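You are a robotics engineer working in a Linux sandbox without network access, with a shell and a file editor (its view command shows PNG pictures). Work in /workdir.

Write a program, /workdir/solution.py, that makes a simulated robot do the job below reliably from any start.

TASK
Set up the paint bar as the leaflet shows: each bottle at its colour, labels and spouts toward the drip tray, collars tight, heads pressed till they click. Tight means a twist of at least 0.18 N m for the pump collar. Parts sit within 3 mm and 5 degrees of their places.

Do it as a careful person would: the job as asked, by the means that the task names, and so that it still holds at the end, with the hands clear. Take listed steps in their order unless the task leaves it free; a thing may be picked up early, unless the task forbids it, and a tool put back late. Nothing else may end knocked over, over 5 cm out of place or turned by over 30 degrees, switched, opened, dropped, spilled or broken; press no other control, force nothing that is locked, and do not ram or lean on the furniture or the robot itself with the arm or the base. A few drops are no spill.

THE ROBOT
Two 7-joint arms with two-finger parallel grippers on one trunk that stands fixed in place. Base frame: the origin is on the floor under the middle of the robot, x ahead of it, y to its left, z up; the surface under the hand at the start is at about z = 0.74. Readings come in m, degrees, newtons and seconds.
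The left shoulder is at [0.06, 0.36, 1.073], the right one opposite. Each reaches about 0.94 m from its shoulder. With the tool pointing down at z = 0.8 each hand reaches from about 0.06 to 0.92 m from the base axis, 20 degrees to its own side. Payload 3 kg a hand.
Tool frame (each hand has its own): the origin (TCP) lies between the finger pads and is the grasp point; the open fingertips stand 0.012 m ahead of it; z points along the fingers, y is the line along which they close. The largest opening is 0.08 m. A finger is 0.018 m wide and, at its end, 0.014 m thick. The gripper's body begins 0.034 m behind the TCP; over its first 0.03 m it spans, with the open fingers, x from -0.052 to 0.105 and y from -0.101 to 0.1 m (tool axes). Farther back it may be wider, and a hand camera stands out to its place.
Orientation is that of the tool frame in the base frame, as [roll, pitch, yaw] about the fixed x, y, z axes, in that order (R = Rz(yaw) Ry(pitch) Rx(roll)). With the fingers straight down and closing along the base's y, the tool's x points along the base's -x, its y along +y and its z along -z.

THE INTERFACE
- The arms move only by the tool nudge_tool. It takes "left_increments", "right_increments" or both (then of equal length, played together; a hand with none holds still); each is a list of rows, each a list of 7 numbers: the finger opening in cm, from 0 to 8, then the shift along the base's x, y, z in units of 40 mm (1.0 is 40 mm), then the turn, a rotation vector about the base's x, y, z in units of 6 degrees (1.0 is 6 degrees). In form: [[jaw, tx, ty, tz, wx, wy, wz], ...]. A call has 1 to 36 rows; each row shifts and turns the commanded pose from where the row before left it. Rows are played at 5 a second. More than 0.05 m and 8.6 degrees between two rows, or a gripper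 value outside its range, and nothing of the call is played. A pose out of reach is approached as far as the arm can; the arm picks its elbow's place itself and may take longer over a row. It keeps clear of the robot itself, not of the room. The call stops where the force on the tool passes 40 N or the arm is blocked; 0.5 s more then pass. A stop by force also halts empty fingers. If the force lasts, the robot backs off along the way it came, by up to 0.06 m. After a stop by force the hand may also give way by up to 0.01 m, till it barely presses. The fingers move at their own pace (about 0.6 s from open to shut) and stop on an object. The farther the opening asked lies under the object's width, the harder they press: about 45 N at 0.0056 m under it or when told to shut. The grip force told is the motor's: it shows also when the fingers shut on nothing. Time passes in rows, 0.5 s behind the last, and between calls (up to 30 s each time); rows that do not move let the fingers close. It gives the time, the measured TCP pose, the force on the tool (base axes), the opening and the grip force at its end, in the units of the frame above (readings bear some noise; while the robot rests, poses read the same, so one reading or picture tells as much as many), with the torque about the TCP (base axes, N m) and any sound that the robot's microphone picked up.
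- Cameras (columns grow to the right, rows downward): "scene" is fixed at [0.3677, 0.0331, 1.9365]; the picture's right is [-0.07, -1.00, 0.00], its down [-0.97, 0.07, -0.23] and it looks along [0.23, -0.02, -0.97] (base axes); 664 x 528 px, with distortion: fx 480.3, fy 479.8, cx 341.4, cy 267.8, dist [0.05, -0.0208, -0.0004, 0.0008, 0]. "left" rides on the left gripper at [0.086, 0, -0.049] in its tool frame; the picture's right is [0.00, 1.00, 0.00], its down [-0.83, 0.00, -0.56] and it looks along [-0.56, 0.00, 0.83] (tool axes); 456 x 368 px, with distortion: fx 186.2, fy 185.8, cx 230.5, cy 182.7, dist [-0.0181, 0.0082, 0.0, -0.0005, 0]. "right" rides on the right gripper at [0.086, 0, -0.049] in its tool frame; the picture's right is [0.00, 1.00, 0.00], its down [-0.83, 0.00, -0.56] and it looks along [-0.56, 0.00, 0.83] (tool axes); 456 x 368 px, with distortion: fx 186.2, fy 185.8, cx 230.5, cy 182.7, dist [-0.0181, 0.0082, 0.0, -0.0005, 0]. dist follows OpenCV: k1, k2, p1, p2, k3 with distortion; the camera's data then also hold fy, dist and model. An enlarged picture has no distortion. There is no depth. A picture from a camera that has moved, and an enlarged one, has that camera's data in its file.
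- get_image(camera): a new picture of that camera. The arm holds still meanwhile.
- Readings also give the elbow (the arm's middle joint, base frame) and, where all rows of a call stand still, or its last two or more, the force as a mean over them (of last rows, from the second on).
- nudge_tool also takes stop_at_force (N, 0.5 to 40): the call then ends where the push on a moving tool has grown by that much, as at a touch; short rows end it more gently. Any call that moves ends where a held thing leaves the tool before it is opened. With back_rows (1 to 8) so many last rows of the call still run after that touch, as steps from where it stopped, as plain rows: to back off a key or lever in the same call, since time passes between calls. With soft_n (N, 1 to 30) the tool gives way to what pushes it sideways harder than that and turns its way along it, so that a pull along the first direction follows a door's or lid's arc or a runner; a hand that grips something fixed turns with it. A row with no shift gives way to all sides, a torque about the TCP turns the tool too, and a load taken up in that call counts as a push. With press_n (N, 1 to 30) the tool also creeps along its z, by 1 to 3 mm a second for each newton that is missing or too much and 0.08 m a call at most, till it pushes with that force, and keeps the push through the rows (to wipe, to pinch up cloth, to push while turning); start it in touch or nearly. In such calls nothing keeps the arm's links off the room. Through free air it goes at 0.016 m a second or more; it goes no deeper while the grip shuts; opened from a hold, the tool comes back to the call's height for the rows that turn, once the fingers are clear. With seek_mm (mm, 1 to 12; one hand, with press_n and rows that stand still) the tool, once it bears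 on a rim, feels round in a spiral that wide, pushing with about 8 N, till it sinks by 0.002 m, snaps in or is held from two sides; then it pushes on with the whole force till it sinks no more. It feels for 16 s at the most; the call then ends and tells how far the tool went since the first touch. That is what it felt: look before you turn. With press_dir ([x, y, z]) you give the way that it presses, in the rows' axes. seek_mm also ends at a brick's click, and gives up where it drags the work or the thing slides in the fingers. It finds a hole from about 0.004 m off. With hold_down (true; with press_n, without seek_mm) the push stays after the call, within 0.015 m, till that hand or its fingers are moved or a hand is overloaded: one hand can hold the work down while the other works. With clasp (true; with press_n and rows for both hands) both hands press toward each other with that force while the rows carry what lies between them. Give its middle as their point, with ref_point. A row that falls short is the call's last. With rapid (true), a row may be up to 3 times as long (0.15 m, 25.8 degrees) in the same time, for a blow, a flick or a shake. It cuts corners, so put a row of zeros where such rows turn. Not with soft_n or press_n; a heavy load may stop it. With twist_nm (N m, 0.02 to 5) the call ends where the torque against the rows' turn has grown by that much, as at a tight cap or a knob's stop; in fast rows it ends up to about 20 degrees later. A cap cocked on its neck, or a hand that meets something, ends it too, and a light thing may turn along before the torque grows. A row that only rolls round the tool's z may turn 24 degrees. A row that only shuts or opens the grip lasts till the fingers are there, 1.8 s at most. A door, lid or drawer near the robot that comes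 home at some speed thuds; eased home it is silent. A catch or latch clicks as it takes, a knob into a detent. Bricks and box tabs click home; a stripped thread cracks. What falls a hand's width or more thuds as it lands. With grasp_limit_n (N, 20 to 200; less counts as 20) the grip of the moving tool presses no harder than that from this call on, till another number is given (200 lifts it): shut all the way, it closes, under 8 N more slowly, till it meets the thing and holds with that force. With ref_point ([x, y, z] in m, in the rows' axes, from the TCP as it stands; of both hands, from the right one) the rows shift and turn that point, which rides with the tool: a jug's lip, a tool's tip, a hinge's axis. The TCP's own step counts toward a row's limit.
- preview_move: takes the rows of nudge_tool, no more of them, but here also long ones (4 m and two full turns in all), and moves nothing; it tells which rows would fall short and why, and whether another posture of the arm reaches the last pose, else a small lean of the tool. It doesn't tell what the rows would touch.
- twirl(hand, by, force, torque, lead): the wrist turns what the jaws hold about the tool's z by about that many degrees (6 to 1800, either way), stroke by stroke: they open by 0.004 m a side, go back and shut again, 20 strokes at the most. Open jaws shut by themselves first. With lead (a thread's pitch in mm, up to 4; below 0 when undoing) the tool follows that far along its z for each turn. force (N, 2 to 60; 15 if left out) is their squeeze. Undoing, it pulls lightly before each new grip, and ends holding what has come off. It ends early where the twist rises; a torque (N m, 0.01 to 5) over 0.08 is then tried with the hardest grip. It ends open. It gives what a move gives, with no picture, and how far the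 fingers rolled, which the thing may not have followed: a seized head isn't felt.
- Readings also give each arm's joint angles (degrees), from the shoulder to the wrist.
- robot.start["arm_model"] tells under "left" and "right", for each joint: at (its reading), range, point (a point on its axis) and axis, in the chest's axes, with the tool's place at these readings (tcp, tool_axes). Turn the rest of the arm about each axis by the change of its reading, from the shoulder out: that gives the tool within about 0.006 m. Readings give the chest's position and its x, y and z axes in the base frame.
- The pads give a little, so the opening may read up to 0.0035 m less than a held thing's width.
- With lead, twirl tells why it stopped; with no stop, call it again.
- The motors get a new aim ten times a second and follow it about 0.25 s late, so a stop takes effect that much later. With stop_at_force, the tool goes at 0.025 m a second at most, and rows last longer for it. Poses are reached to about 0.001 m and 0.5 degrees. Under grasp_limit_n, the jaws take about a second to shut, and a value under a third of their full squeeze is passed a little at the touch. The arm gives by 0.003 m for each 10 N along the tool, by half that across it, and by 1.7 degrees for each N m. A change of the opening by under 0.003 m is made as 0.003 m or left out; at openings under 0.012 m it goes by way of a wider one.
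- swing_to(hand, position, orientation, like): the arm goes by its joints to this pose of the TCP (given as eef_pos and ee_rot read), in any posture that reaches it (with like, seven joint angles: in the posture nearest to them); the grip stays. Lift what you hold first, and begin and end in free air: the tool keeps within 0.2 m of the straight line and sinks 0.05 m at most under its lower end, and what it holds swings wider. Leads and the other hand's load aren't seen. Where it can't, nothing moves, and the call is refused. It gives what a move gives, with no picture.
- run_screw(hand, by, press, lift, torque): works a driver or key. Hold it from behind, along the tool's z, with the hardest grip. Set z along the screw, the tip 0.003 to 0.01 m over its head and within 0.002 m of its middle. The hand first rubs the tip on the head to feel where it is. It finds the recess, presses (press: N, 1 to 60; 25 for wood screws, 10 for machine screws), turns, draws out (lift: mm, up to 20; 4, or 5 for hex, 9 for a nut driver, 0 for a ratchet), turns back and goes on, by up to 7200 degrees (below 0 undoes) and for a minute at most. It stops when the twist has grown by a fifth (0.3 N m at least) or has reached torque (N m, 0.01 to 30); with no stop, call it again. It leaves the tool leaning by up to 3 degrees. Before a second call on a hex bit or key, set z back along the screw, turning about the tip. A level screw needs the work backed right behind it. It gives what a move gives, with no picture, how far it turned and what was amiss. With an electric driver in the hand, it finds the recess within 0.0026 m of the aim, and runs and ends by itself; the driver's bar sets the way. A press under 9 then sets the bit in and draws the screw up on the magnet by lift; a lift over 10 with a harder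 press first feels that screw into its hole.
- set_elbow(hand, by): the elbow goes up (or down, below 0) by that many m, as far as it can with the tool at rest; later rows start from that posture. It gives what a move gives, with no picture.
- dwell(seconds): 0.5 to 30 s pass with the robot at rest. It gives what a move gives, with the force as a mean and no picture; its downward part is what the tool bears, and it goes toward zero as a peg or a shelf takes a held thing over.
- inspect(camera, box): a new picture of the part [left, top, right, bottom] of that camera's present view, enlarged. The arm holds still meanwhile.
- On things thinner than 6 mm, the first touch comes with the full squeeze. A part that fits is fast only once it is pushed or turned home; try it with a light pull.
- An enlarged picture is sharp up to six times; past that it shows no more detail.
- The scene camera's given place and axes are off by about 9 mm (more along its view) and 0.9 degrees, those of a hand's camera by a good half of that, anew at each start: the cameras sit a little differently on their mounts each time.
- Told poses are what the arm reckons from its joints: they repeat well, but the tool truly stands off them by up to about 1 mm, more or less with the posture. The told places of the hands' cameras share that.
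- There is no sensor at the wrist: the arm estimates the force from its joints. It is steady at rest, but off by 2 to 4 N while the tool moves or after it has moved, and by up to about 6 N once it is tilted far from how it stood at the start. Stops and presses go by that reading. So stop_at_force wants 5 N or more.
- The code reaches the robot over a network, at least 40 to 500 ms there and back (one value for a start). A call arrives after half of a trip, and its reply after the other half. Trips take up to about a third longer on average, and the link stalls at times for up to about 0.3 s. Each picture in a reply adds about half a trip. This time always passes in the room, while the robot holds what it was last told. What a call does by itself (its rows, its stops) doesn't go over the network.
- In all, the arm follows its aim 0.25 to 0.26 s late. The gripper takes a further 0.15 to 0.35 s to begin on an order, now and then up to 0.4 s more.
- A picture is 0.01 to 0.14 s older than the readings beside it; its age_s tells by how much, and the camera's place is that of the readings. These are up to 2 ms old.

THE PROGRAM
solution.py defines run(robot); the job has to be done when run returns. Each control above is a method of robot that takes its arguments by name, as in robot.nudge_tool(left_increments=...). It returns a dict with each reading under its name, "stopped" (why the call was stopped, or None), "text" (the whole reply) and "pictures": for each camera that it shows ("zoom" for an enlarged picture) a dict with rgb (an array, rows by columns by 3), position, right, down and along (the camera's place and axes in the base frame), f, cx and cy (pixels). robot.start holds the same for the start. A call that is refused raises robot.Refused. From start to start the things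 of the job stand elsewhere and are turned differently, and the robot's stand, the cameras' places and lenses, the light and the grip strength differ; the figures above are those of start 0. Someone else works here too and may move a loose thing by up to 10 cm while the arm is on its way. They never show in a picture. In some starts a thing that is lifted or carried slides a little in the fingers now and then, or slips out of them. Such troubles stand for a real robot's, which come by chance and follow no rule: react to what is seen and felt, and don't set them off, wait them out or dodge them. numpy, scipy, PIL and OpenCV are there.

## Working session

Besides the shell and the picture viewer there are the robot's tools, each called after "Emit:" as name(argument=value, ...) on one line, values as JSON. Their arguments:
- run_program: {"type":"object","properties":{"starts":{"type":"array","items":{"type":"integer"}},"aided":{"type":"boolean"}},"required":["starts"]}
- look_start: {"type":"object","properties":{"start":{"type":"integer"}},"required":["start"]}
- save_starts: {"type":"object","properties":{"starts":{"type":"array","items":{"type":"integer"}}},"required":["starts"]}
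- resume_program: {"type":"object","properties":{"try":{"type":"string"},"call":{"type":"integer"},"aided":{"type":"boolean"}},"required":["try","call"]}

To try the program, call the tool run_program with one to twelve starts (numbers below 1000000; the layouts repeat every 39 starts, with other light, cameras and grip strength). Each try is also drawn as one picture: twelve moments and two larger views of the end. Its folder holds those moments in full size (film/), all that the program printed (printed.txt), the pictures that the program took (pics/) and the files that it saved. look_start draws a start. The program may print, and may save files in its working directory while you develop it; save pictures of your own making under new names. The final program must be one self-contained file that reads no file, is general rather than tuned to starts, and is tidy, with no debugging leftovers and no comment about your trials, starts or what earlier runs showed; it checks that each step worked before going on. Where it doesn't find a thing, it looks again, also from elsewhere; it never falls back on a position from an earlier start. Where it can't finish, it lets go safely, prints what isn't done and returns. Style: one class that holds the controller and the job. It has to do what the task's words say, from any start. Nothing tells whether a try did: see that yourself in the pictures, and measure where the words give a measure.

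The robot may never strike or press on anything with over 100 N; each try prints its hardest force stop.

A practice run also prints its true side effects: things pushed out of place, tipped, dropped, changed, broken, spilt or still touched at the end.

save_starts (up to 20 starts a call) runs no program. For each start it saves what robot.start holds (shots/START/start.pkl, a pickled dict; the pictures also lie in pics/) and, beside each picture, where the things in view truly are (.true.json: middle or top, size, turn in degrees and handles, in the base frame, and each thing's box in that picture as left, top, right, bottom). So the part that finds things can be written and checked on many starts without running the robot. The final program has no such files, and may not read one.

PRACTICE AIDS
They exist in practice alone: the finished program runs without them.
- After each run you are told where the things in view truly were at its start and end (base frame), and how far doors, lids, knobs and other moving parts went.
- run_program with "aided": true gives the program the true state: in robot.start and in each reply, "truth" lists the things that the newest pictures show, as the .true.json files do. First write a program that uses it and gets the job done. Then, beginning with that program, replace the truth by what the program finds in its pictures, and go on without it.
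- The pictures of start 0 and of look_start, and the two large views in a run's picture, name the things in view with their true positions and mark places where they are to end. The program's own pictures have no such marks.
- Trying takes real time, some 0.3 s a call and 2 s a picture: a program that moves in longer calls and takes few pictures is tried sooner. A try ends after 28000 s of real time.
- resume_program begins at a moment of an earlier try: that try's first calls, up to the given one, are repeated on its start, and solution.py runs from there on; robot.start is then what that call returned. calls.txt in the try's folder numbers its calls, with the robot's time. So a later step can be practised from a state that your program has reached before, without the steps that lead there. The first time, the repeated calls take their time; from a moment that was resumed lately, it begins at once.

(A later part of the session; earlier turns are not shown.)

```bash
cd /workdir && sed -n 1,440p dev/p2_job.py
```

```text
# ---------------------------------------------------------------------------- grips and room

HANDS = {"left": 1, "right": -1}
ALL_ROUND = range(0, 360, 30)

# Where on a part the TCP goes, the headings and leans of the tool, the opening before, the width held
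# and how much less the grip is liked.
GRIPS = {
    "stand": [((0, 3.8, 34), (0, 180), (0, 15, 30, -15), 30, 10.7, 0)]
             + [((x, 30, 34), (90, 270), (0, 12), 44, 24, 0.5) for x in (-37, 37)],
    "tray": [((0, y, 20), (0, 180), (0, 15, 30), 18, 3, 0) for y in (-24.4, 24.4)]
            + [((x, 0, 20), (90, 270), (0, 15), 18, 3, 4) for x in (-106.4, 106.4)],
    "grate": [((x, 0, 23), (90, 270), (0, 15, 30), 36, 3.6, 0) for x in (-37, 37)]
             + [((x, 0, 28), (0, 180), (0, 15), 38, 24, 5) for x in (-37, 37)],
    "bottle": [((0, 0, 104), ALL_ROUND, (0, 15, 30), 50, 26.5, 0)],
    "barrel": [((0, 0, 17), ALL_ROUND, (0, 12, 24, 36), 36, 14, 0)],
    "collar": [((0, 0, 19), range(0, 360, 15), (0,), 52, 35, 0), ((0, 0, 17), range(0, 360, 15), (15, 30), 48, 35, 6)],
    "head": [((0, 0, 22), (90, 270), (0, 12, 24), 46, 27, 0),
             ((0, 0, 22), (65, 115, 245, 295), (0, 12, 24), 46, 27, 1)],
}
DRAG_GRIPS = ([((x, 34, 34), (90, 270), (0, 12), 40, 19, 0) for x in (-108.5, 108.5)]
              + [((x, y, 34), (0, 180), (0, 15, 30), 30, 10.7, 1) for x in POCKETS for y in (3.8, 64.6)])

# Where a fallen part is pinched, the lines along which the fingers may close, and the width held.
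RADIAL = [turn(z=angle)[:3, 0] for angle in range(0, 180, 15)]
PINCHES = {
    "tray": [((x, 0, 8), [Y], 52) for x in (-75, 75)] + [((x, y, 8), [UP], 16) for x in (-75, 75) for y in (-18, 18)],
    "grate": [((x, 0, 4.5), [Y], 42) for x in (-75, 75)]
             + [((x, y, 4.5), [UP], 9) for x in (-75, 75) for y in (-16, 16)],
    "bottle": [((0, 0, 44), [X, Y], 48), ((0, 0, 44), [unit(X + Y), unit(X - Y)], 63)],
    "barrel": [((0, 0, -16), RADIAL, 17), ((0, 0, -52), RADIAL, 6)],
    "collar": [((0, 0, 8), RADIAL, 35), ((0, 0, 8.5), [UP], 17)],
    "head": [((0, 0, 6), RADIAL, 15), ((0, 0, 2), [Y], 15), ((0, 0, 13.8), [UP], 27.6), ((0, -42, 20), [X, UP], 8)],
}
APPROACH = [shift(0, -30, -70), shift(0, 30, -70), shift(z=-30), np.eye(4)]
PECKS = [(0, 0, 0)] * 2 + [*ring(1.7, 0, 6)[0][0]] + [*ring(3.2, 0, 12)[0][0]]

# Shifts along a part's x and y, and turns, that work it off the rim of its recess.
RUBS = {"tray": [(3, 0, 0), (-3, 0, 0), (0, 0, 0), (0, 2, 0), (0, -2, 0)],
        "bottle": [(x, y, yaw) for yaw in (3, -3, 0) for x, y in ((1.5, 0), (0, 1.5), (-1.5, 0), (0, -1.5))]}


def make_seat(base, pose, turns=(0,), entry=8.0, rest=0.0, leeway=5.0):
    """On what and where a part sits and how it may be turned; how far above that it enters and first
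    rests, and how much higher a touch may come before it means that the part is caught."""
    return SimpleNamespace(base=base, pose=pose, turns=turns, entry=entry, rest=rest, leeway=leeway)


def aimed(point, heading, lean=0.0):
    """A tool pose with the fingers down, the camera looking along the heading and leaning that way."""
    return shift(*point) @ turn(z=heading) @ turn(y=-lean) @ np.diag([-1.0, 1.0, -1.0, 1.0])


def heading_of(tool):
    return np.degrees(np.arctan2(-tool[..., 1, 0] - tool[..., 0, 1], tool[..., 1, 1] - tool[..., 0, 0]))


def sampled(solids):
    """Points on the solids' edges and flat ends."""
    points = []
    for is_round, low, high in solids:
        if is_round:
            points += [ring(radius, z, 12)[0][0] for radius in (high[0], high[0] / 2) for z in (low[2], high[2])]
            continue
        for gaps in ((6, 999, 999), (999, 6, 999), (999, 999, 12), (18, 18, 999)):
            ticks = [np.linspace(a, b, int((b - a) / gap) + 2) for a, b, gap in zip(low, high, gaps)]
            points.append(np.array(list(itertools.product(*ticks))))
    return np.vstack(points)


@functools.lru_cache
def surface(kind):
    return sampled(SOLIDS[kind])


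def middle_of(kind):
    return np.average([(low + high) / 2 for _, low, high in SOLIDS[kind]], 0,
                      [np.prod(high - low) for _, low, high in SOLIDS[kind]])


def extent_of(kind):
    return np.linalg.norm(surface(kind) - middle_of(kind), axis=1).max()


def resting(kind, attitude, place):
    """The pose of a part that rests in that attitude with its middle above the place."""
    foot = np.r_[carry(attitude, middle_of(kind))[:2], carry(attitude, surface(kind))[:, 2].min()]
    return shift(*(place - foot)) @ attitude


def gap_to(points, solids):
    """The least distance from the points to the solids."""
    least = 99.0
    for is_round, low, high in solids if len(points) else []:
        outside = np.maximum(low - points, points - high)
        if is_round:
            outside[:, :2] = np.c_[np.hypot(points[:, 0], points[:, 1]) - high[0], -np.ones(len(points))]
        least = min(least, np.sqrt((np.maximum(outside, 0.0) ** 2).sum(1).min()))
    return least


def lowest(pose, solids):
    return carry(pose, np.vstack([corners(solid) for solid in solids]))[:, 2].min()


def room_for(tool, opening, obstacles):
    """How far the gripper's body and its fingers stay from the obstacle points and the table."""
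    points = carry(inverse(tool), obstacles)
    points = points[(np.abs(points[:, :2]) < 140).all(1) & (points[:, 2] < 40)]
    solids = [(is_round, np.r_[low[:2], min(low[2], -100)], high) for is_round, low, high in gripper_solids(opening)]
    return [min(gap_to(points, group), lowest(tool, group) - TABLE) for group in (solids[:6], solids[6:])]


def make_grips(kind, table=None):
    grips = []
    for point, headings, leans, opening, width, cost in table or GRIPS[kind]:
        for heading, lean in itertools.product(headings, leans):
            rise = 12 * np.cos(np.radians(lean)) + 10.5 * abs(np.sin(np.radians(lean))) - 12
            grips.append(SimpleNamespace(pose=aimed(point + rise * UP, heading, lean), opening=opening, width=width,
                                         cost=cost + abs(lean) / 12))
    return [grip for grip in grips if gap_to(carry(inverse(grip.pose), surface(kind)), gripper_solids(0)[:6]) > 2]


def make_pinches(kind, pose):
    """Grips from above on a part that lies anyhow, as deep as the surface under it allows."""
    pinches, floor = [], max(TABLE, carry(pose, surface(kind))[:, 2].min()) + 1
    for point, axes, width in PINCHES[kind]:
        opening = min(80, width + 22)
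        for axis, side, lean, spare in itertools.product(axes, (-1, 1), range(-36, 37, 12), (0, 3.5, 7)):
            closing, tool = side * pose[:3, :3] @ axis, np.eye(4)
            down = unit(closing * closing[2] - UP)
            tool[:3] = np.c_[np.cross(closing, down), closing, down, carry(pose, point)]
            back = spare + max(0, floor - lowest(tool @ turn(y=lean), gripper_solids(opening)[6:])) / max(-down[2], 0.1)
            held = inverse(pose) @ tool @ shift(z=-back) @ turn(y=lean)
            if (abs(closing[2]) < 0.55 and back < 11
                    and gap_to(carry(inverse(held), surface(kind)), gripper_solids(width + 4)) > 1):
                pinches.append(SimpleNamespace(pose=held, opening=opening, width=width,
                                               cost=abs(lean) / 18 + 6 * abs(closing[2]) + back / 6 + spare / 4))
    return sorted(pinches, key=lambda pinch: pinch.cost)


def grips_beside(pinch, grips):
    """The grips that one hand can reach while the other holds the pinch; less liked where room is tight."""
    points = carry(pinch.pose, sampled(gripper_solids(pinch.width) + gripper_solids(pinch.opening)[6:]))
    gaps = [min(gap_to(carry(inverse(grip.pose @ stage), points), gripper_solids(grip.opening)) for stage in APPROACH)
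            for grip in grips]
    return [SimpleNamespace(**{**vars(grip), "cost": grip.cost + (max(0, 20 - gap) / 6) ** 2})
            for grip, gap in zip(grips, gaps) if gap > 4]


# ---------------------------------------------------------------------------- the controller and the job

FLAT = (5, 5, 2, 0.05, 0.05, 5)
FREE = (5, 5, 4, 8, 8, 8)
SEEN, RECOGNISED = 0.5, 0.62
NEARBY_YAWS = np.arange(-6, 7, 1.5)
PITCH, THREAD, TIGHT = 3.0, 900.0, 0.2
NATURAL_JOINTS = [-22, -20, 0, 135, 0, 65, -22]
PARKING = {hand: aimed((470, 530 * side, TABLE + 380), 0) for hand, side in HANDS.items()}


class PaintBar:
    """Finds the parts with the hand cameras and puts them together in the leaflet's order."""

    def __init__(self, robot):
        self.robot, self.reading = robot, robot.start
        self.openings = dict.fromkeys(HANDS, 80.0)
        self.lenses = {hand: robot.start["pictures"][hand] for hand in HANDS}
        self.mounts = {hand: inverse(self.tool(hand)) @ self.told_camera(self.lenses[hand]) for hand in HANDS}
        self.slack = dict.fromkeys(HANDS, 6.0)
        chest = np.array(robot.start["chest position"])
        self.shoulders = {hand: 1000 * (chest + robot.start["arm_model"][hand]["point"][0]) for hand in HANDS}
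        self.things = []
        self.stand, self.board, self.leaflet, self.tray, self.grate = (
            self.add(kind) for kind in ("stand", "board", "leaflet", "tray", "grate"))
        self.bottles = [self.add("bottle", paint) for paint in PAINTS]
        self.collars = [self.add("collar") for _ in PAINTS]
        self.barrels = [self.add("barrel", base=self.board, pose=shift(x, 92.5, 96)) for x in RACK_PLACES]
        self.heads = [self.add("head", base=self.board, pose=shift(x, 12.5, 20)) for x in RACK_PLACES]
        self.steps = [[self.tray], [self.grate], self.bottles, self.barrels, self.collars, self.heads]
        self.parts = sum(self.steps, [])
        self.stand_place = np.eye(4)
        self.clicked = False

    # ------------------------------------------------------------------------ what is where

    def add(self, kind, paint=None, base=None, pose=None):
        """A thing's pose is counted from its base: another thing, a hand or, with none, the robot."""
        thing = SimpleNamespace(number=len(self.things), kind=kind, paint=paint, base=base, pose=pose,
                                name=f"{paint} {kind}" if paint else kind, seat=None, origin=None, shots=[], twists=[],
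                                lost=False, fell=False, fast=False, done=False)
        self.things.append(thing)
        return thing

    def frame(self, base):
        if base is None:
            return np.eye(4)
        return self.tool(base) if isinstance(base, str) else self.where(base)

    def where(self, thing):
        return self.frame(thing.base) @ thing.pose

    def set_where(self, thing, pose):
        thing.pose = inverse(self.frame(thing.base)) @ pose

    def rebase(self, thing, base):
        pose = self.where(thing)
        thing.base = base
        self.set_where(thing, pose)

    def root(self, thing):
        return self.root(thing.base) if isinstance(thing.base, SimpleNamespace) else thing

    def held(self, hand):
        return next((thing for thing in self.things if thing.base == hand), None)

    def others(self, *left_out):
        """The things that have been found and are in no hand."""
        return [thing for thing in self.things if self.root(thing).pose is not None
                and self.root(thing).base is None and not any(thing is other for other in left_out)]

    def obstacles(self, *left_out):
        return np.vstack([carry(self.where(thing), surface(thing.kind)) for thing in self.others(*left_out)]
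                         + [np.zeros((1, 3))])

    def safe_height(self):
        return 18 + max([TABLE + 136] + [carry(self.where(thing), surface(thing.kind))[:, 2].max()
                                         for thing in self.others(self.leaflet)])

    # ------------------------------------------------------------------------ moving the arms

    def tool(self, hand):
        pose = shift(*(1000 * np.array(self.reading[hand + "_eef_pos"])))
        pose[:3, :3] = Rotation.from_euler("xyz", self.reading[hand + "_ee_rot"], degrees=True).as_matrix()
        return pose

    def width(self, hand):
        return 1000 * self.reading[hand + "_width"]

    def winding(self, hand):
        """How far the upper arm is turned from its natural posture."""
        return abs(self.reading[hand + "_joint angles"][2])

    def posture(self, hand, tool):
        """The wrist's distance from the shoulder, the heading at the middle of its roll, and the roll."""
        arm, fingers = tool[..., :3, 3] - self.shoulders[hand], tool[..., :3, 2]
        flange = arm - 207 * fingers
        along = (flange * fingers).sum(-1)
        reach = np.hypot(along, np.linalg.norm(np.cross(flange, fingers), axis=-1) - 88)
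        middle = np.degrees(np.arctan2(arm[..., 1], arm[..., 0])) - 45 * HANDS[hand]
        return reach, middle, wrap(heading_of(tool) - middle)

    def strain(self, hand, tool):
        """How awkward a tool pose is for the arm; infinite where it is out of reach."""
        reach, _, roll = self.posture(hand, tool)
        cost = (np.maximum(reach - 660, 0) / 22) ** 2 + (np.maximum(np.abs(roll) - 110, 0) / 25) ** 2
        return np.where((reach < 710) & (reach > 240) & (np.abs(roll) < 148), cost, np.inf)

    def route(self, hand, start, goal, pace, spin=8.0):
        """Poses from start to goal, turning the way that keeps the wrist within its range."""
        ends = []
        for pose in (start, goal):
            heading = sum(self.posture(hand, pose)[1:])
            ends.append(np.r_[pose[:3, 3], heading, rotvec(pose @ inverse(aimed((0, 0, 0), heading)))])
        if abs(ends[1][3] - ends[0][3]) > 330:
            ends[1][3] = ends[0][3] + wrap(ends[1][3] - ends[0][3])
        span = ends[1] - ends[0]
        count = np.ceil(max(np.linalg.norm(span[:3]) / pace, (abs(span[3]) + np.linalg.norm(span[4:])) / spin))
        return [shift(*value[:3]) @ turn(*value[4:]) @ aimed((0, 0, 0), value[3])
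                for value in np.linspace(*ends, int(count) + 1)[1:]]

    def heed(self, hand, reply):
        """Takes in the reply to a move.  False if something stopped the hand."""
        self.reading, load = reply, self.held(hand)
        self.clicked |= "snap" in reply["text"] or "click" in reply["text"]
        if load and (self.width(hand) < 0.4 * load.width or "left the tool" in (reply["stopped"] or "")):
            self.rebase(load, None)
            load.lost = load.fell = load is not self.stand
            raise RuntimeError(f"the {load.name} has slipped out of the fingers")
        return not reply["stopped"]

    def drive(self, hand, poses, opening=None, rest=1, **guard):
        """Leads the tool through the poses.  False if something stopped it."""
        if opening is not None:
            self.openings[hand] = opening
        steps = [difference(pose, before) for before, pose in zip([self.tool(hand)] + poses, poses)]
        rows = [[self.openings[hand] / 10] + (step / (40, 40, 40, 6, 6, 6)).tolist()
                for step in steps + [np.zeros(6)] * rest]
        return all(self.heed(hand, self.robot.nudge_tool(**{hand + "_increments": rows[first:first + 36]}, **guard))
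                   for first in range(0, len(rows), 36))

    def swing(self, hand, goal):
        """Goes to the goal by the joints, in the most natural posture.  False if the arm finds no way."""
        angles = Rotation.from_matrix(goal[:3, :3]).as_euler("xyz", degrees=True)
        try:
            reply = self.robot.swing_to(hand=hand, position=(goal[:3, 3] / 1000).tolist(), orientation=angles.tolist(),
                                        like=NATURAL_JOINTS)
        except self.robot.Refused:
            return False
        if not self.heed(hand, reply):
            raise RuntimeError("the arm was stopped in its swing")
        return True

    def move(self, hand, goal, pace, **options):
        return self.drive(hand, self.route(hand, self.tool(hand), goal, pace), **options)

    def rise(self, hand, height, pace=10):
        if not self.move(hand, self.within_reach(hand, shift(z=height) @ self.tool(hand)), pace):
            raise RuntimeError("the hand was stopped on its way up")

    def settle(self, hand, goal):
        """A short move in free air, corrected until the readings agree with the goal."""
        for gain in (1.0, 0.6, 0.6):
            miss = difference(goal, self.tool(hand))
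            if np.linalg.norm(miss[:3]) < 0.5 and np.linalg.norm(miss[3:]) < 0.25:
                return
            if not self.move(hand, nudged(self.tool(hand), gain * miss), 8):
                raise RuntimeError("the hand was stopped above its goal")
        if np.linalg.norm(difference(goal, self.tool(hand))[:3]) > 2:
            raise RuntimeError("the arm falls short of its goal")

    def lower(self, hand, goal, pace=3.0, force=7):
        """Goes to the goal gently.  True if it ended at a touch."""
        return not self.move(hand, goal, pace, stop_at_force=force)

    def set_jaws(self, hand, opening, squeeze=200):
        self.drive(hand, [], opening=opening, rest=3, grasp_limit_n=squeeze)

    def within_reach(self, hand, tool):
        inward = unit((self.shoulders[hand] - tool[:3, 3]) * (1, 1, 0))
        while self.posture(hand, tool)[0] > 712:
            tool = shift(*(2 * inward)) @ tool
        return tool

    def underside(self, hand, tool):
        """The height of the lowest point of the gripper and what it holds."""
        load = self.held(hand)
        heights = [lowest(tool, gripper_solids(self.openings[hand]))]
        return min(heights + ([lowest(tool @ load.pose, SOLIDS[load.kind])] if load else []))

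    def room_along(self, hand, poses):
        obstacles, load = self.obstacles(), self.held(hand)
        gaps = [min(room_for(pose, self.openings[hand], obstacles)) for pose in poses]
        if load:
            gaps += [gap_to(carry(inverse(pose @ load.pose), obstacles), SOLIDS[load.kind]) for pose in poses]
        return min(gaps, default=99.0)

    def travel(self, hand, goal, opening=None, height=None):
        """Goes up, across above all things, and down to the goal."""
        if opening is not None:
            self.openings[hand] = opening
        start, pace = self.tool(hand), 25 if self.held(hand) else 40
        for extra in range(0, 181, 20):
            floor = (height or self.safe_height()) + extra
            up, over = (self.within_reach(hand, shift(z=max(0, floor - self.underside(hand, pose))) @ pose)
                        for pose in (start, goal))
            across = self.route(hand, up, over, pace)
            if self.room_along(hand, across[::2]) > 9:
                break
        if not self.drive(hand, self.route(hand, start, up, pace) + across + self.route(hand, over, goal, 15)):
            raise RuntimeError("the hand was stopped on its way")
        if self.winding(hand) > 25:
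            self.heed(hand, self.robot.set_elbow(hand=hand, by=0.3))

    def park(self, hand):
        if np.linalg.norm(self.tool(hand)[:3, 3] - PARKING[hand][:3, 3]) > 20:
            self.travel(hand, PARKING[hand])
        if self.winding(hand) > 25:
            self.swing(hand, PARKING[hand])

    def nearest_hand(self, thing):
        return min(HANDS, key=lambda hand: np.linalg.norm(self.where(thing)[:3, 3] - self.shoulders[hand]))

    def use(self, hand):
        """Gets the other hand out of the way, and unwinds this arm if it needs it."""
        for other in HANDS:
            if other != hand or self.winding(hand) > 75:
                self.park(other)

    # ------------------------------------------------------------------------ looking

    @staticmethod
    def told_camera(picture):
        pose = shift(*(1000 * np.array(picture["position"])))
        pose[:3, :3] = Rotation.from_matrix(np.c_[picture["right"], picture["down"], picture["along"]]).as_matrix()
        return pose

    def camera(self, shot):
        return shot.tool @ self.mounts[shot.hand]

    def shoot(self, hand, things=(), margin=14.0):
        """A picture from where the hand is: enlarged round the things, or whole."""
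        if things:
            lens = self.lenses[hand]
            size = np.array(lens["rgb"].shape[1::-1])
            points = carry(inverse(self.tool(hand) @ self.mounts[hand]),
                           np.vstack([carry(self.where(thing), surface(thing.kind)) for thing in things]))
            depth = np.maximum(points[:, 2:], 40.0)
            low, high = (np.clip((lens["cx"], lens["cy"]) + lens["f"] * bound((points[:, :2] + pad) / depth, axis=0),
                                 0, size) for bound, pad in ((np.min, -margin), (np.max, margin)))
            half = max(((high - low) / size).max(), 1 / 6) * size / 2
            middle = np.clip((low + high) / 2, half, size - half)
            window = np.rint(np.r_[middle - half, middle + half]).astype(int)
            reply = self.robot.inspect(camera=hand, box=window.tolist())
        else:
            reply = self.robot.get_image(camera=hand)
        self.reading = {**self.reading, **reply}
        shot = make_shot(reply["pictures"]["zoom" if things else hand], hand, self.tool(hand), self.width(hand),
                         self.mounts[hand], self.slack[hand])
        shot.loads = [(load, self.where(load)) for load in map(self.held, HANDS) if load]
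        shot.grippers = [(self.tool(other), gripper_solids(self.width(other))) for other in HANDS
                         if other != hand and self.held(other)]
        return shot

    def views(self, thing, shots):
        """Each shot with its camera and the solids that may hide the thing in it."""
        near = [(other, self.where(other)) for other in self.others(thing, self.leaflet)
                if np.linalg.norm(self.where(other)[:2, 3] - self.where(thing)[:2, 3]) < 280]
        return [(shot, self.camera(shot), shot.grippers
                 + [(pose, SOLIDS[other.kind]) for other, pose in near + shot.loads if other is not thing])
                for shot in shots]

    def vantages(self, hand, thing, count, slant=22, sideways=(0,), liked=None):
        """Tool poses from which the camera sees the thing well, from differing sides."""
        points = carry(self.where(thing), surface(thing.kind))
        points = points[points[:, 2] > points[:, 2].max() - 60]
        middle = (points.min(0) + points.max(0)) / 2
        radius = np.linalg.norm(points - middle, axis=1).max()
        points = points[::len(points) // 40 + 1]
        blockers = [(inverse(self.where(other)), SOLIDS[other.kind]) for other in self.others(thing, self.leaflet)
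                    if np.linalg.norm(self.where(other)[:2, 3] - middle[:2]) < 230]
        floor, sheet, options = self.safe_height() + 2, carry(self.where(self.leaflet), surface("leaflet")), []
        mount, roll = self.mounts[hand], self.posture(hand, self.tool(hand))[2]
        for heading, lean, aside in itertools.product(range(0, 360, 20), (0, 15, 30), sideways):
            ray = aimed((0, 0, 0), heading, slant + lean)[:3, 2]
            tool = aimed((0, 0, 0), heading, lean)
            tool[:3, 3] = middle - max(150, 2 * radius) * ray + aside * tool[:3, 1] - carry(tool, mount[:3, 3])
            tool = shift(*(-ray * max(0, floor - self.underside(hand, tool)) / -ray[2])) @ tool
```

```bash
cd /workdir && sed -n 440,840p dev/p2_job.py
```

```text
            tool = shift(*(-ray * max(0, floor - self.underside(hand, tool)) / -ray[2])) @ tool
            cost = float(self.strain(hand, tool)) + lean / 10
            if np.isfinite(cost) and min(room_for(tool, 80, sheet)) > 25:
                eye = (tool @ mount)[:3, 3]
                blocked = np.any([hidden(carry(back, points), carry(back, eye), solids) for back, solids in blockers]
                                 + [np.zeros(len(points), bool)], axis=0)
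                cost += 10 * blocked.mean() + abs(self.posture(hand, tool)[2] - roll) / 150
                cost += 0 if liked is None else abs(wrap(heading - liked)) / 15
                options.append((cost, heading, aside, tool))
        if not options:
            raise RuntimeError(f"the {hand} camera can't get a view of the {thing.name}")
        chosen, apart = [], min(90, 300 / count)
        for number in range(count):
            aside = sideways[number % len(sideways)]
            chosen.append(min(options, key=lambda option: option[0] + 9 * (option[2] != aside)
                              + sum(8 * max(0, 1 - abs(wrap(option[1] - other[1])) / apart) for other in chosen)))
        return sorted((option[3] for option in chosen), key=lambda tool: self.posture(hand, tool)[2])

    def look_at(self, hand, thing, count, margin=14.0, **wishes):
        self.use(hand)
        shots = []
        for tool in self.vantages(hand, thing, count, **wishes):
            self.travel(hand, tool, opening=None if self.held(hand) else 80)
            shots.append(self.shoot(hand, [thing], margin))
        return shots

    def rests(self, thing, views, radius):
        """For each way in which a loose part may lie near its place, the pose that meets most edges."""
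        middle = carry(self.where(thing), middle_of(thing.kind))
        heights = {TABLE}
        for other in self.others(thing, self.leaflet):
            below = carry(inverse(self.where(other)), middle)[:2]
            heights |= {round(self.where(other)[2, 3] + high[2]) for is_round, low, high in SOLIDS[other.kind]
                        if np.all((low[:2] - 20 < below) & (below < high[:2] + 20)) and not is_round}
        yaws = np.arange(0, 360, 300 / extent_of(thing.kind))
        return [search_edges(thing.kind, [resting(thing.kind, turn(z=yaw) @ attitude, (*middle[:2], z))
                                          for yaw in yaws for z in heights], views, radius)
                for attitude in RESTS[thing.kind]]

    def likelihood(self, thing, found):
        """How well a loose part's pose is borne out; 0 inside the table or the stand, or where another part lies."""
        points, middle = carry(found.pose, surface(thing.kind)), carry(found.pose, middle_of(thing.kind))
        core = [(False, low + 4, high - 4) for _, low, high in SOLIDS["stand"]]
        taken = any(np.linalg.norm((carry(other.pose, middle_of(other.kind)) - middle)[:2]) < 15
                    for other in self.others(thing, self.stand, self.board) if other.base is None and not other.lost)
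        if taken or points[:, 2].min() < TABLE - 7 or not gap_to(carry(inverse(self.stand.pose), points), core):
            return 0.0
        return found.share + found.weakest - tilt_of(found.pose) / (450 if thing.kind == "tray" else 1200)

    def fit(self, thing, shots, radius, yaws=(0,), needed=SEEN):
        """Looks for the thing's outline within radius of where it should be, and takes what it finds."""
        views, pose = self.views(thing, shots), self.where(thing)
        anyhow = thing.base is None and (thing.fell or thing.kind == "collar")
        spread, windows, plane = FLAT, (5, 4, 3, 2, 2), (X, Y)
        if anyhow or thing.base in tuple(HANDS):
            spread, windows, plane = FREE, (8, 6) + windows, shots[-1].tool[:3, :2].T
        elif thing.base is None:
            spread, pose = (5, 5, 0.3, 0.05, 0.05, 5), shift(z=TABLE - pose[2, 3]) @ pose
        elif thing.kind in ("barrel", "head"):
            spread = (5, 5, 2 if thing.kind == "head" and thing.base is not self.board else 0.4, 1, 1, 5)
        starts = [pose]
        if thing.base and thing.kind in ("tray", "grate") and spread is FLAT:
            level = self.goal(thing.seat, min(thing.seat.turns, key=lambda yaw: self.turned(thing, yaw)))
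            spread, high = (1.5, 1.5, 0.3, 0.1, 0.1, 0.7), thing.seat.entry
            starts = [level @ shift(2 * end, 0, abs(end) * high / 2) @ turn(y=-0.27 * end * high) for end in (0, -1, 1)]
        elif radius and anyhow:
            starts += self.rests(thing, views, radius)
        elif radius:
            slides = 2 * radius * np.arange(-3, 4) if thing.kind in ("tray", "grate") and not thing.base else (0,)
            poses = [spun(pose @ shift(x), yaw) for x in slides for yaw in yaws]
            rough = search_edges(thing.kind, poses, views, radius, plane)
            starts += [rough, search_edges(thing.kind, [spun(rough, yaw / 4) for yaw in yaws], views, 4, plane)]
        fits = [fit_edges(thing.kind, start, views, spread, windows) for start in starts]
        if anyhow and thing.kind == "tray":
            fits += [fit_edges("tray", found.pose @ shift(z=16) @ turn(x=180), views, spread, (2, 2)) for found in fits]
        found = max(fits, key=lambda found: self.likelihood(thing, found) if anyhow else found.share)
        if found.share < needed or found.weakest < UNSURE + 0.05 or (anyhow and not self.likelihood(thing, found)):
            return False
        self.set_where(thing, found.pose)
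        thing.shots = shots
        return True

    def measure(self, hand, thing, radius=12, **wishes):
        """Finds the thing near where it should be, in new pictures if it lay off their middle."""
        yaws = (0,) if thing.kind in ("barrel", "collar") else NEARBY_YAWS
        for _ in range(3):
            before = self.where(thing)
            if not self.fit(thing, self.look_at(hand, thing, 3 if thing.fell else 2, **wishes), radius, yaws):
                break
            if np.linalg.norm((self.where(thing) - before) @ [*middle_of(thing.kind), 1]) < 12:
                return True
        return False

    def locate(self, hand, thing):
        """Measures the thing from close by, looking over the whole table again if it isn't there."""
        for _ in range(2):
            if self.measure(hand, thing):
                return
            self.survey()
        if not self.measure(hand, thing, 16, slant=32):
            raise RuntimeError(f"the {thing.name} can't be found")

    def still_there(self, hand, thing):
        """Takes one more picture of the thing.  False if that shows it gone; else it adds to the measure."""
        shot, before = self.shoot(hand, [thing], 8), self.where(thing)
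        for windows in ((3, 2), (8, 6, 4, 3, 2)):
            found = fit_edges(thing.kind, before, self.views(thing, [shot]), (1, 1, 0.3, 0.3, 0.3, 1), windows)
            if found.share > SEEN and found.weakest > UNSURE - 0.05:
                self.fit(thing, thing.shots + [shot], 0)
                return True
        return found.share == 0 and found.weakest == UNSURE

    def survey(self, refine=True, without=None):
        """Looks over the whole table with both cameras and finds all that lies loose on it."""
        shots = []
        for hand, side in HANDS.items():
            if self.held(hand) is None:
                self.use(hand)
                for x, y, heading in ((470, 420, 0), (470, 100, 0), (700, 100, 80), (700, 440, -80)):
                    self.travel(hand, aimed((x, side * y, TABLE + 370), side * heading), opening=80)
                    shots.append(self.shoot(hand))
                self.park(hand)
        for shot in shots:
            shot.shares = colour_shares(shot, self.camera(shot))
        loose = [thing for thing in self.things if thing.base is None and thing is not without
                 and (thing.pose is None or thing.kind == "collar" or not self.fit(thing, shots, 8))]
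        for sort in dict.fromkeys((thing.kind, thing.paint) for thing in loose):
            alike = [thing for thing in loose if (thing.kind, thing.paint) == sort]
            for thing, pose in zip(alike, self.spots(alike[0], shots, 0.35)):
                thing.pose = pose
        for thing in loose:
            if thing.pose is None:
                raise RuntimeError(f"the {thing.name} is nowhere to be seen")
        if refine:
            self.refine(shots)
        return shots

    def spots(self, thing, shots, least, near=None):
        """Upright poses at the best matches of the thing's colours; near is where it is likeliest."""
        yaws = {"tray": range(0, 180, 4), "grate": range(0, 180, 4), "stand": range(0, 360, 6),
                "board": range(0, 360, 6), "leaflet": range(0, 360, 6)}.get(thing.kind, (0,))
        score, places, best_yaws = find_pattern(colour_pattern(thing.kind, thing.paint), shots,
                                                list(map(self.camera, shots)), ((240, 1020), (-640, 680)), yaws)
        if near is not None:
            score *= 0.5 + 0.5 * np.exp(-np.linalg.norm(places - near[:2], axis=2) / 250)
        while score.max() > least:
            peak = np.unravel_index(score.argmax(), score.shape)
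            yield shift(*places[peak], TABLE) @ turn(z=best_yaws[peak])
            score[np.linalg.norm(places - places[peak], axis=2) < max(32, 0.6 * extent_of(thing.kind))] = -1

    def hunt(self, thing):
        """Finds a part that has fallen or been moved: on a seat close by, else wherever its colours show."""
        last, kept = self.where(thing), (thing.base, thing.pose)
        places = [kept] if thing.base else []
        for seat in (thing.origin, thing.seat) if thing.kind in ("barrel", "collar", "head") else ():
            if (seat and seat.base and seat.base is not thing.base
                    and np.linalg.norm((self.goal(seat) - last)[:2, 3]) < 30):
                places.append((seat.base, shift(z=seat.rest) @ seat.pose))
        thing.base = thing.pose = None
        try:
            shots = self.survey(without=thing)
            for thing.base, thing.pose in places:
                if self.measure(self.nearest_hand(thing), thing):
                    return
            for shot in shots:
                clear = np.ones(shot.free.shape, np.uint8)
                for other in self.others(thing, self.stand, self.board, self.tray, self.grate):
                    blot(clear, shot, inverse(self.camera(shot)) @ self.where(other), SOLIDS[other.kind], 3)
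                shot.shares = {name: share * clear for name, share in shot.shares.items()}
            thing.base, thing.fell, extent = None, True, extent_of(thing.kind)
            for spot in [*itertools.islice(self.spots(thing, shots, 0.12, last[:3, 3]), 5), last]:
                thing.pose = resting(thing.kind, RESTS[thing.kind][-1], (*spot[:2, 3], TABLE))
                close = self.look_at(self.nearest_hand(thing), thing, 3, 15 + 0.6 * extent, slant=28)
                if self.fit(thing, close, 18 + extent / 8, needed=RECOGNISED):
                    return
            raise RuntimeError(f"the {thing.name} can't be found")
        except RuntimeError:
            thing.base, thing.pose = kept
            raise

    def refine(self, shots):
        for thing in self.things:
            if thing.base is None and thing.pose is not None and thing.kind != "collar":
                yaws = range(0, 90, 6) if thing.kind == "bottle" else NEARBY_YAWS
                self.fit(thing, shots, 70 if thing is self.leaflet else 16, yaws)

    def calibrate(self, hand):
        """Finds how the camera sits on the hand, from views of the stand from many sides."""
        shots = self.look_at(hand, self.stand, 6, margin=25, sideways=(-60, 60))
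        views, pose = self.views(self.stand, shots), self.where(self.stand)
        pose[2, 3] = TABLE
        pose = search_edges("stand", [spun(pose, yaw) for yaw in NEARBY_YAWS], views, 16)
        found = fit_edges("stand", pose, views, (20, 20, 0.01, 0.01, 0.01, 5),
                          (16, 14, 12, 10, 8, 6, 5, 4, 3, 2, 2), [6, 6, 6, 0.7, 0.7, 0.7])
        if found.weakest < 0.6:
            raise RuntimeError("the stand isn't where it was seen")
        self.stand.pose, self.mounts[hand], self.slack[hand] = found.pose, self.mounts[hand] @ found.mount, 1.5
        return shots

    def read_strips(self, shots):
        """Where the pocket of each colour is."""
        evidence = np.zeros((3, 3))
        for shot in shots:
            shares = colour_shares(shot, self.camera(shot))
            for column, x in enumerate(POCKETS):
                strip = line((x - 18, 3, 42), (x + 18, 3, 42), 9)[0]
                pixels = project(shot, carry(inverse(self.camera(shot)) @ self.where(self.stand), strip))
                evidence[:, column] += [sample(shares[paint], pixels[None]).mean() for paint in PAINTS]
        order = max(itertools.permutations(range(3)), key=lambda order: evidence[range(3), order].sum())
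        if evidence[range(3), order].min() < 1:
            raise RuntimeError("the colours on the stand can't be read")
        return [POCKETS[column] for column in order]

    def label_turn(self, bottle, shots):
        """By how much the bottle's frame must be turned for its front to be the label; None if not seen yet.

        The label is told by its print: the other faces are smooth.
        """
        area = np.array(list(itertools.product(range(-12, 13, 3), [-24.3], range(46, 77, 3))))
        details = {}
        for quarter, (shot, camera, blockers) in itertools.product(range(0, 360, 90), self.views(bottle, shots)):
            face = self.where(bottle) @ turn(z=quarter)
            points, eye = carry(face, area), camera[:3, 3]
            pixels = project(shot, carry(inverse(camera), points))[None]
            seen = sample(shot.free, pixels)[0] > 0.99
            for place, solids in blockers:
                seen &= ~hidden(carry(inverse(place), points), carry(inverse(place), eye), solids, -2)
            whiteness = np.where(seen, np.log(sample(shot.image, pixels)[0].min(1) + 60), np.nan)
            bends = np.abs(np.diff(whiteness.reshape(9, -1), 2))
            if unit(eye - points.mean(0)) @ face[:3, 1] < -0.2 and np.isfinite(bends).sum() > 30:
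                details.setdefault(quarter, []).append(np.nanmean(bends))
        labels = [quarter for quarter, values in details.items() if np.median(values) > 0.085]
        labels = labels or [quarter for quarter in range(0, 360, 90) if quarter not in details]
        return labels[0] if len(labels) == 1 else None

    def find_label(self, hand, bottle):
        shots = list(bottle.shots)
        for count in (0, 3, 5):
            shots += self.look_at(hand, bottle, count, slant=40) if count else []
            quarter = self.label_turn(bottle, shots)
            if quarter is not None:
                bottle.pose = bottle.pose @ turn(z=quarter)
                return
        raise RuntimeError(f"the label of the {bottle.name} can't be made out")

    # ------------------------------------------------------------------------ planning

    def assign_seats(self, pockets):
        self.tray.seat = make_seat(self.stand, shift(0, RECESS_Y, 10), (0, 180), 6, leeway=4)
        self.grate.seat = make_seat(self.tray, shift(z=3), (0, 180), 13, leeway=7)
        for x, bottle, barrel, collar, head in zip(pockets, self.bottles, self.barrels, self.collars, self.heads):
            bottle.seat = make_seat(self.stand, shift(x, POCKET_Y, 12), (0,), 30, leeway=15)
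            barrel.seat = make_seat(bottle, shift(z=112), ALL_ROUND, 85, leeway=15)
            collar.seat = make_seat(barrel, shift(z=-12), ALL_ROUND, 52, 7.5)
            head.seat = make_seat(barrel, shift(z=27.5), (0,), 12.5, 9)

    def goal(self, seat, yaw=0.0):
        """Where a part is to end: upright, and turned like the stand (the grate like its tray)."""
        if seat.base in (None, self.board):
            return self.frame(seat.base) @ seat.pose
        like = self.tray if seat.base is self.tray else self.stand
        return shift(*(self.where(seat.base) @ seat.pose)[:3, 3]) @ turn(z=yaw_of(self.where(like)) + yaw)

    def turned(self, thing, yaw):
        """By how much the thing is turned from its goal."""
        return abs(wrap(yaw_of(self.where(thing)) - yaw_of(self.goal(thing.seat, yaw))))

    def plan(self, thing, seat, hands=HANDS, grips=None, handed=False):
        """The hand, grip and final turn with which the thing is best taken and put on its seat, or None.

        A thing that is handed over needn't be reached where it lies.
        """
        grips = grips or make_grips(thing.kind)
        holds = np.array([grip.pose for grip in grips])
        goals = np.array([shift(z=seat.rest) @ self.goal(seat, yaw) for yaw in seat.turns])
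        picks, places = self.where(thing) @ holds, goals[None] @ holds[:, None]
        lifted, hovering = shift(z=self.lift_for(thing)) @ picks, shift(z=seat.entry - seat.rest + 20) @ places
        options = []
        for hand in hands:
            costs = np.maximum(self.strain(hand, places), self.strain(hand, hovering))
            costs += np.array([grip.cost for grip in grips])[:, None]
            if not handed:
                costs += np.maximum(self.strain(hand, picks), self.strain(hand, lifted))[:, None]
                costs += np.abs(self.posture(hand, picks)[2][:, None] - self.posture(hand, places)[2]) / 200
            options += [(costs[index], hand, index) for index in zip(*np.nonzero(np.isfinite(costs)))]
        obstacles, best, weighed = self.obstacles(thing), None, 0

        @functools.lru_cache(None)
        def crowding(number, place=None):
            if handed and place is None:
                return 0.0
            tool, opening = picks[number] if place is None else places[number, place], grips[number].opening
            body, fingers = np.min([room_for(shift(z=z) @ tool, opening, obstacles) for z in (0, 30)], axis=0)
            if body <= 4 or fingers <= 0.5:
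                return np.inf
            return (max(0, 22 - body) / 7) ** 2 + (max(0, 5 - fingers) / 3) ** 2

        for cost, hand, (number, place) in sorted(options):
            if best and (cost > best.cost or weighed > 12):
                break
            if np.isfinite(crowding(number)) and np.isfinite(crowding(number, place)):
                cost, weighed = cost + crowding(number) + crowding(number, place), weighed + 1
                if best is None or cost < best.cost:
                    best = SimpleNamespace(cost=cost, hand=hand, grip=grips[number], yaw=seat.turns[place])
        return best

    def plan_pass(self, thing, seat):
        """The plans of the hand that pinches a fallen thing and of the hand that takes it from there, or Nones."""
        lying, grips = make_seat(None, self.where(thing)), make_grips(thing.kind)
        firsts = [self.plan(thing, lying, [hand], [pinch])
                  for pinch in make_pinches(thing.kind, lying.pose) for hand in HANDS]
        firsts = sorted(filter(None, firsts), key=lambda plan: plan.cost)
        best = np.inf, next(iter(firsts), None), None
        for number, first in enumerate(firsts):
            if first.cost > best[0] or (best[2] and number > 40):
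                break
            beside, takers = grips_beside(first.grip, grips), [hand for hand in HANDS if hand != first.hand]
            second = self.plan(thing, seat, takers, beside, handed=True) if beside else None
            if second and first.cost + second.cost < best[0]:
                best = first.cost + second.cost, first, second
        return best[1:]

    @staticmethod
    def lift_for(thing):
        return 105 if thing.kind == "barrel" else 36

    def trouble_at(self, place):
        """How awkward the whole job would be with the stand at that place."""
        kept = [(thing.base, thing.pose) for thing in self.things]
        self.stand.pose, total = place, 0.0
        for thing in self.parts:
            if not thing.done:
                plan = self.plan(thing, thing.seat)
                total += plan.cost if plan else 60
                thing.base, thing.pose = thing.seat.base, thing.seat.pose
        for thing, (base, pose) in zip(self.things, kept):
            thing.base, thing.pose = base, pose
        return total

    def stand_gaps(self, places):
        """How far the stand would stay from all other things at each of the places."""
        obstacles = self.obstacles(*(thing for thing in self.things if self.root(thing) is self.stand))
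        obstacles = np.unique(np.rint(obstacles[:, :2] / 6) * 6, axis=0)
        gaps = (np.maximum(np.abs((obstacles - place[:2, 3]) @ place[:2, :2]) - (118, 70), 0) for place in places)
        return [np.sqrt((gap ** 2).sum(1).min()) for gap in gaps]

    def stand_places(self):
        """Free places for the stand that both arms reach, the likeliest first."""
        start, tools = self.where(self.stand), np.array([aimed((x, POCKET_Y, 190), 0) for x in POCKETS])
        places = [shift(x, y, TABLE) @ turn(z=yaw_of(start) + yaw)
                  for x, y, yaw in itertools.product(range(440, 781, 20), range(-200, 201, 20), range(-90, 91, 15))]
        ranked = []
        halfway = [nudged(start, difference(place, start) / 2) for place in places]
        for place, gap, passage in zip(places, self.stand_gaps(places), self.stand_gaps(halfway)):
            reach, step = max(self.posture(hand, place @ tools)[0].max() for hand in HANDS), difference(place, start)
            if reach < 700 and gap > 12:
                effort = np.linalg.norm(step[:2]) / 60 + abs(step[5]) / 25 + 5 * (passage < 10)
                ranked.append((effort + (max(0, reach - 650) / 12) ** 2 + (max(0, 60 - gap) / 12) ** 2, effort, place))
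        chosen, alike = [], (45, 45, 1, 1, 1, 25)
        for _, effort, place in sorted(ranked, key=lambda item: item[0]):
            if len(chosen) < 5 and all(np.any(np.abs(difference(place, other)) > alike) for _, other in chosen):
                chosen.append((effort, place))
        return chosen

    # ------------------------------------------------------------------------ taking and putting

    def close_on(self, thing, plan, offset):
        """Goes in to the grip from that offset and shuts the fingers."""
        hand, grip = plan.hand, plan.grip
        target = self.where(thing) @ grip.pose
        self.settle(hand, shift(*offset) @ target)
        if self.lower(hand, target, 5) and (self.tool(hand) - target)[:3, 3] @ unit(offset) > 2:
            raise RuntimeError(f"the fingers met something on their way to the {thing.name}")
        self.settle(hand, target)
        self.set_jaws(hand, 0)
        if not max(grip.width - 4, 0.8) < self.width(hand) < grip.width + 2.5:
            raise RuntimeError(f"the fingers missed the {thing.name}")
        self.rebase(thing, hand)
        thing.width, thing.as_taken = self.width(hand), thing.pose

    def take(self, thing, plan):
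        """Looks once more from above the grip, far enough ahead to see a tray's end, and takes the thing."""
        target = self.where(thing) @ plan.grip.pose
        up = unit(UP - target[:3, 1] * target[2, 1])
        clear = carry(self.where(thing), surface(thing.kind))[:, 2].max() - target[2, 3] + 18
        ahead = 36 * unit(target[:3, 0] * (1, 1, 0)) if thing.kind == "tray" else 0
        self.travel(plan.hand, shift(*((clear + 25) * up + ahead)) @ target, opening=plan.grip.opening)
        thing.lost = True
        if not self.still_there(plan.hand, thing):
            raise RuntimeError(f"the {thing.name} has moved")
        base, pose = thing.base, thing.pose
        self.close_on(thing, plan, clear * up)
        thing.origin, thing.lost = make_seat(base, pose, entry=self.lift_for(thing) - 20), False

    def meet(self, thing, first, second):
        """Brings the hand that holds the thing and the hand that is to take it face to face."""
        giving, taking = first.grip.pose[:3, 2], second.grip.pose[:3, 2]
        facing = np.eye(4)
        facing[:3, :3] = Rotation.align_vectors([-HANDS[first.hand] * Y, -UP],
                                                [giving - taking, giving + taking - 0.05 * first.grip.pose[:3, 0]],
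                                                [100, 1])[0].as_matrix()
```

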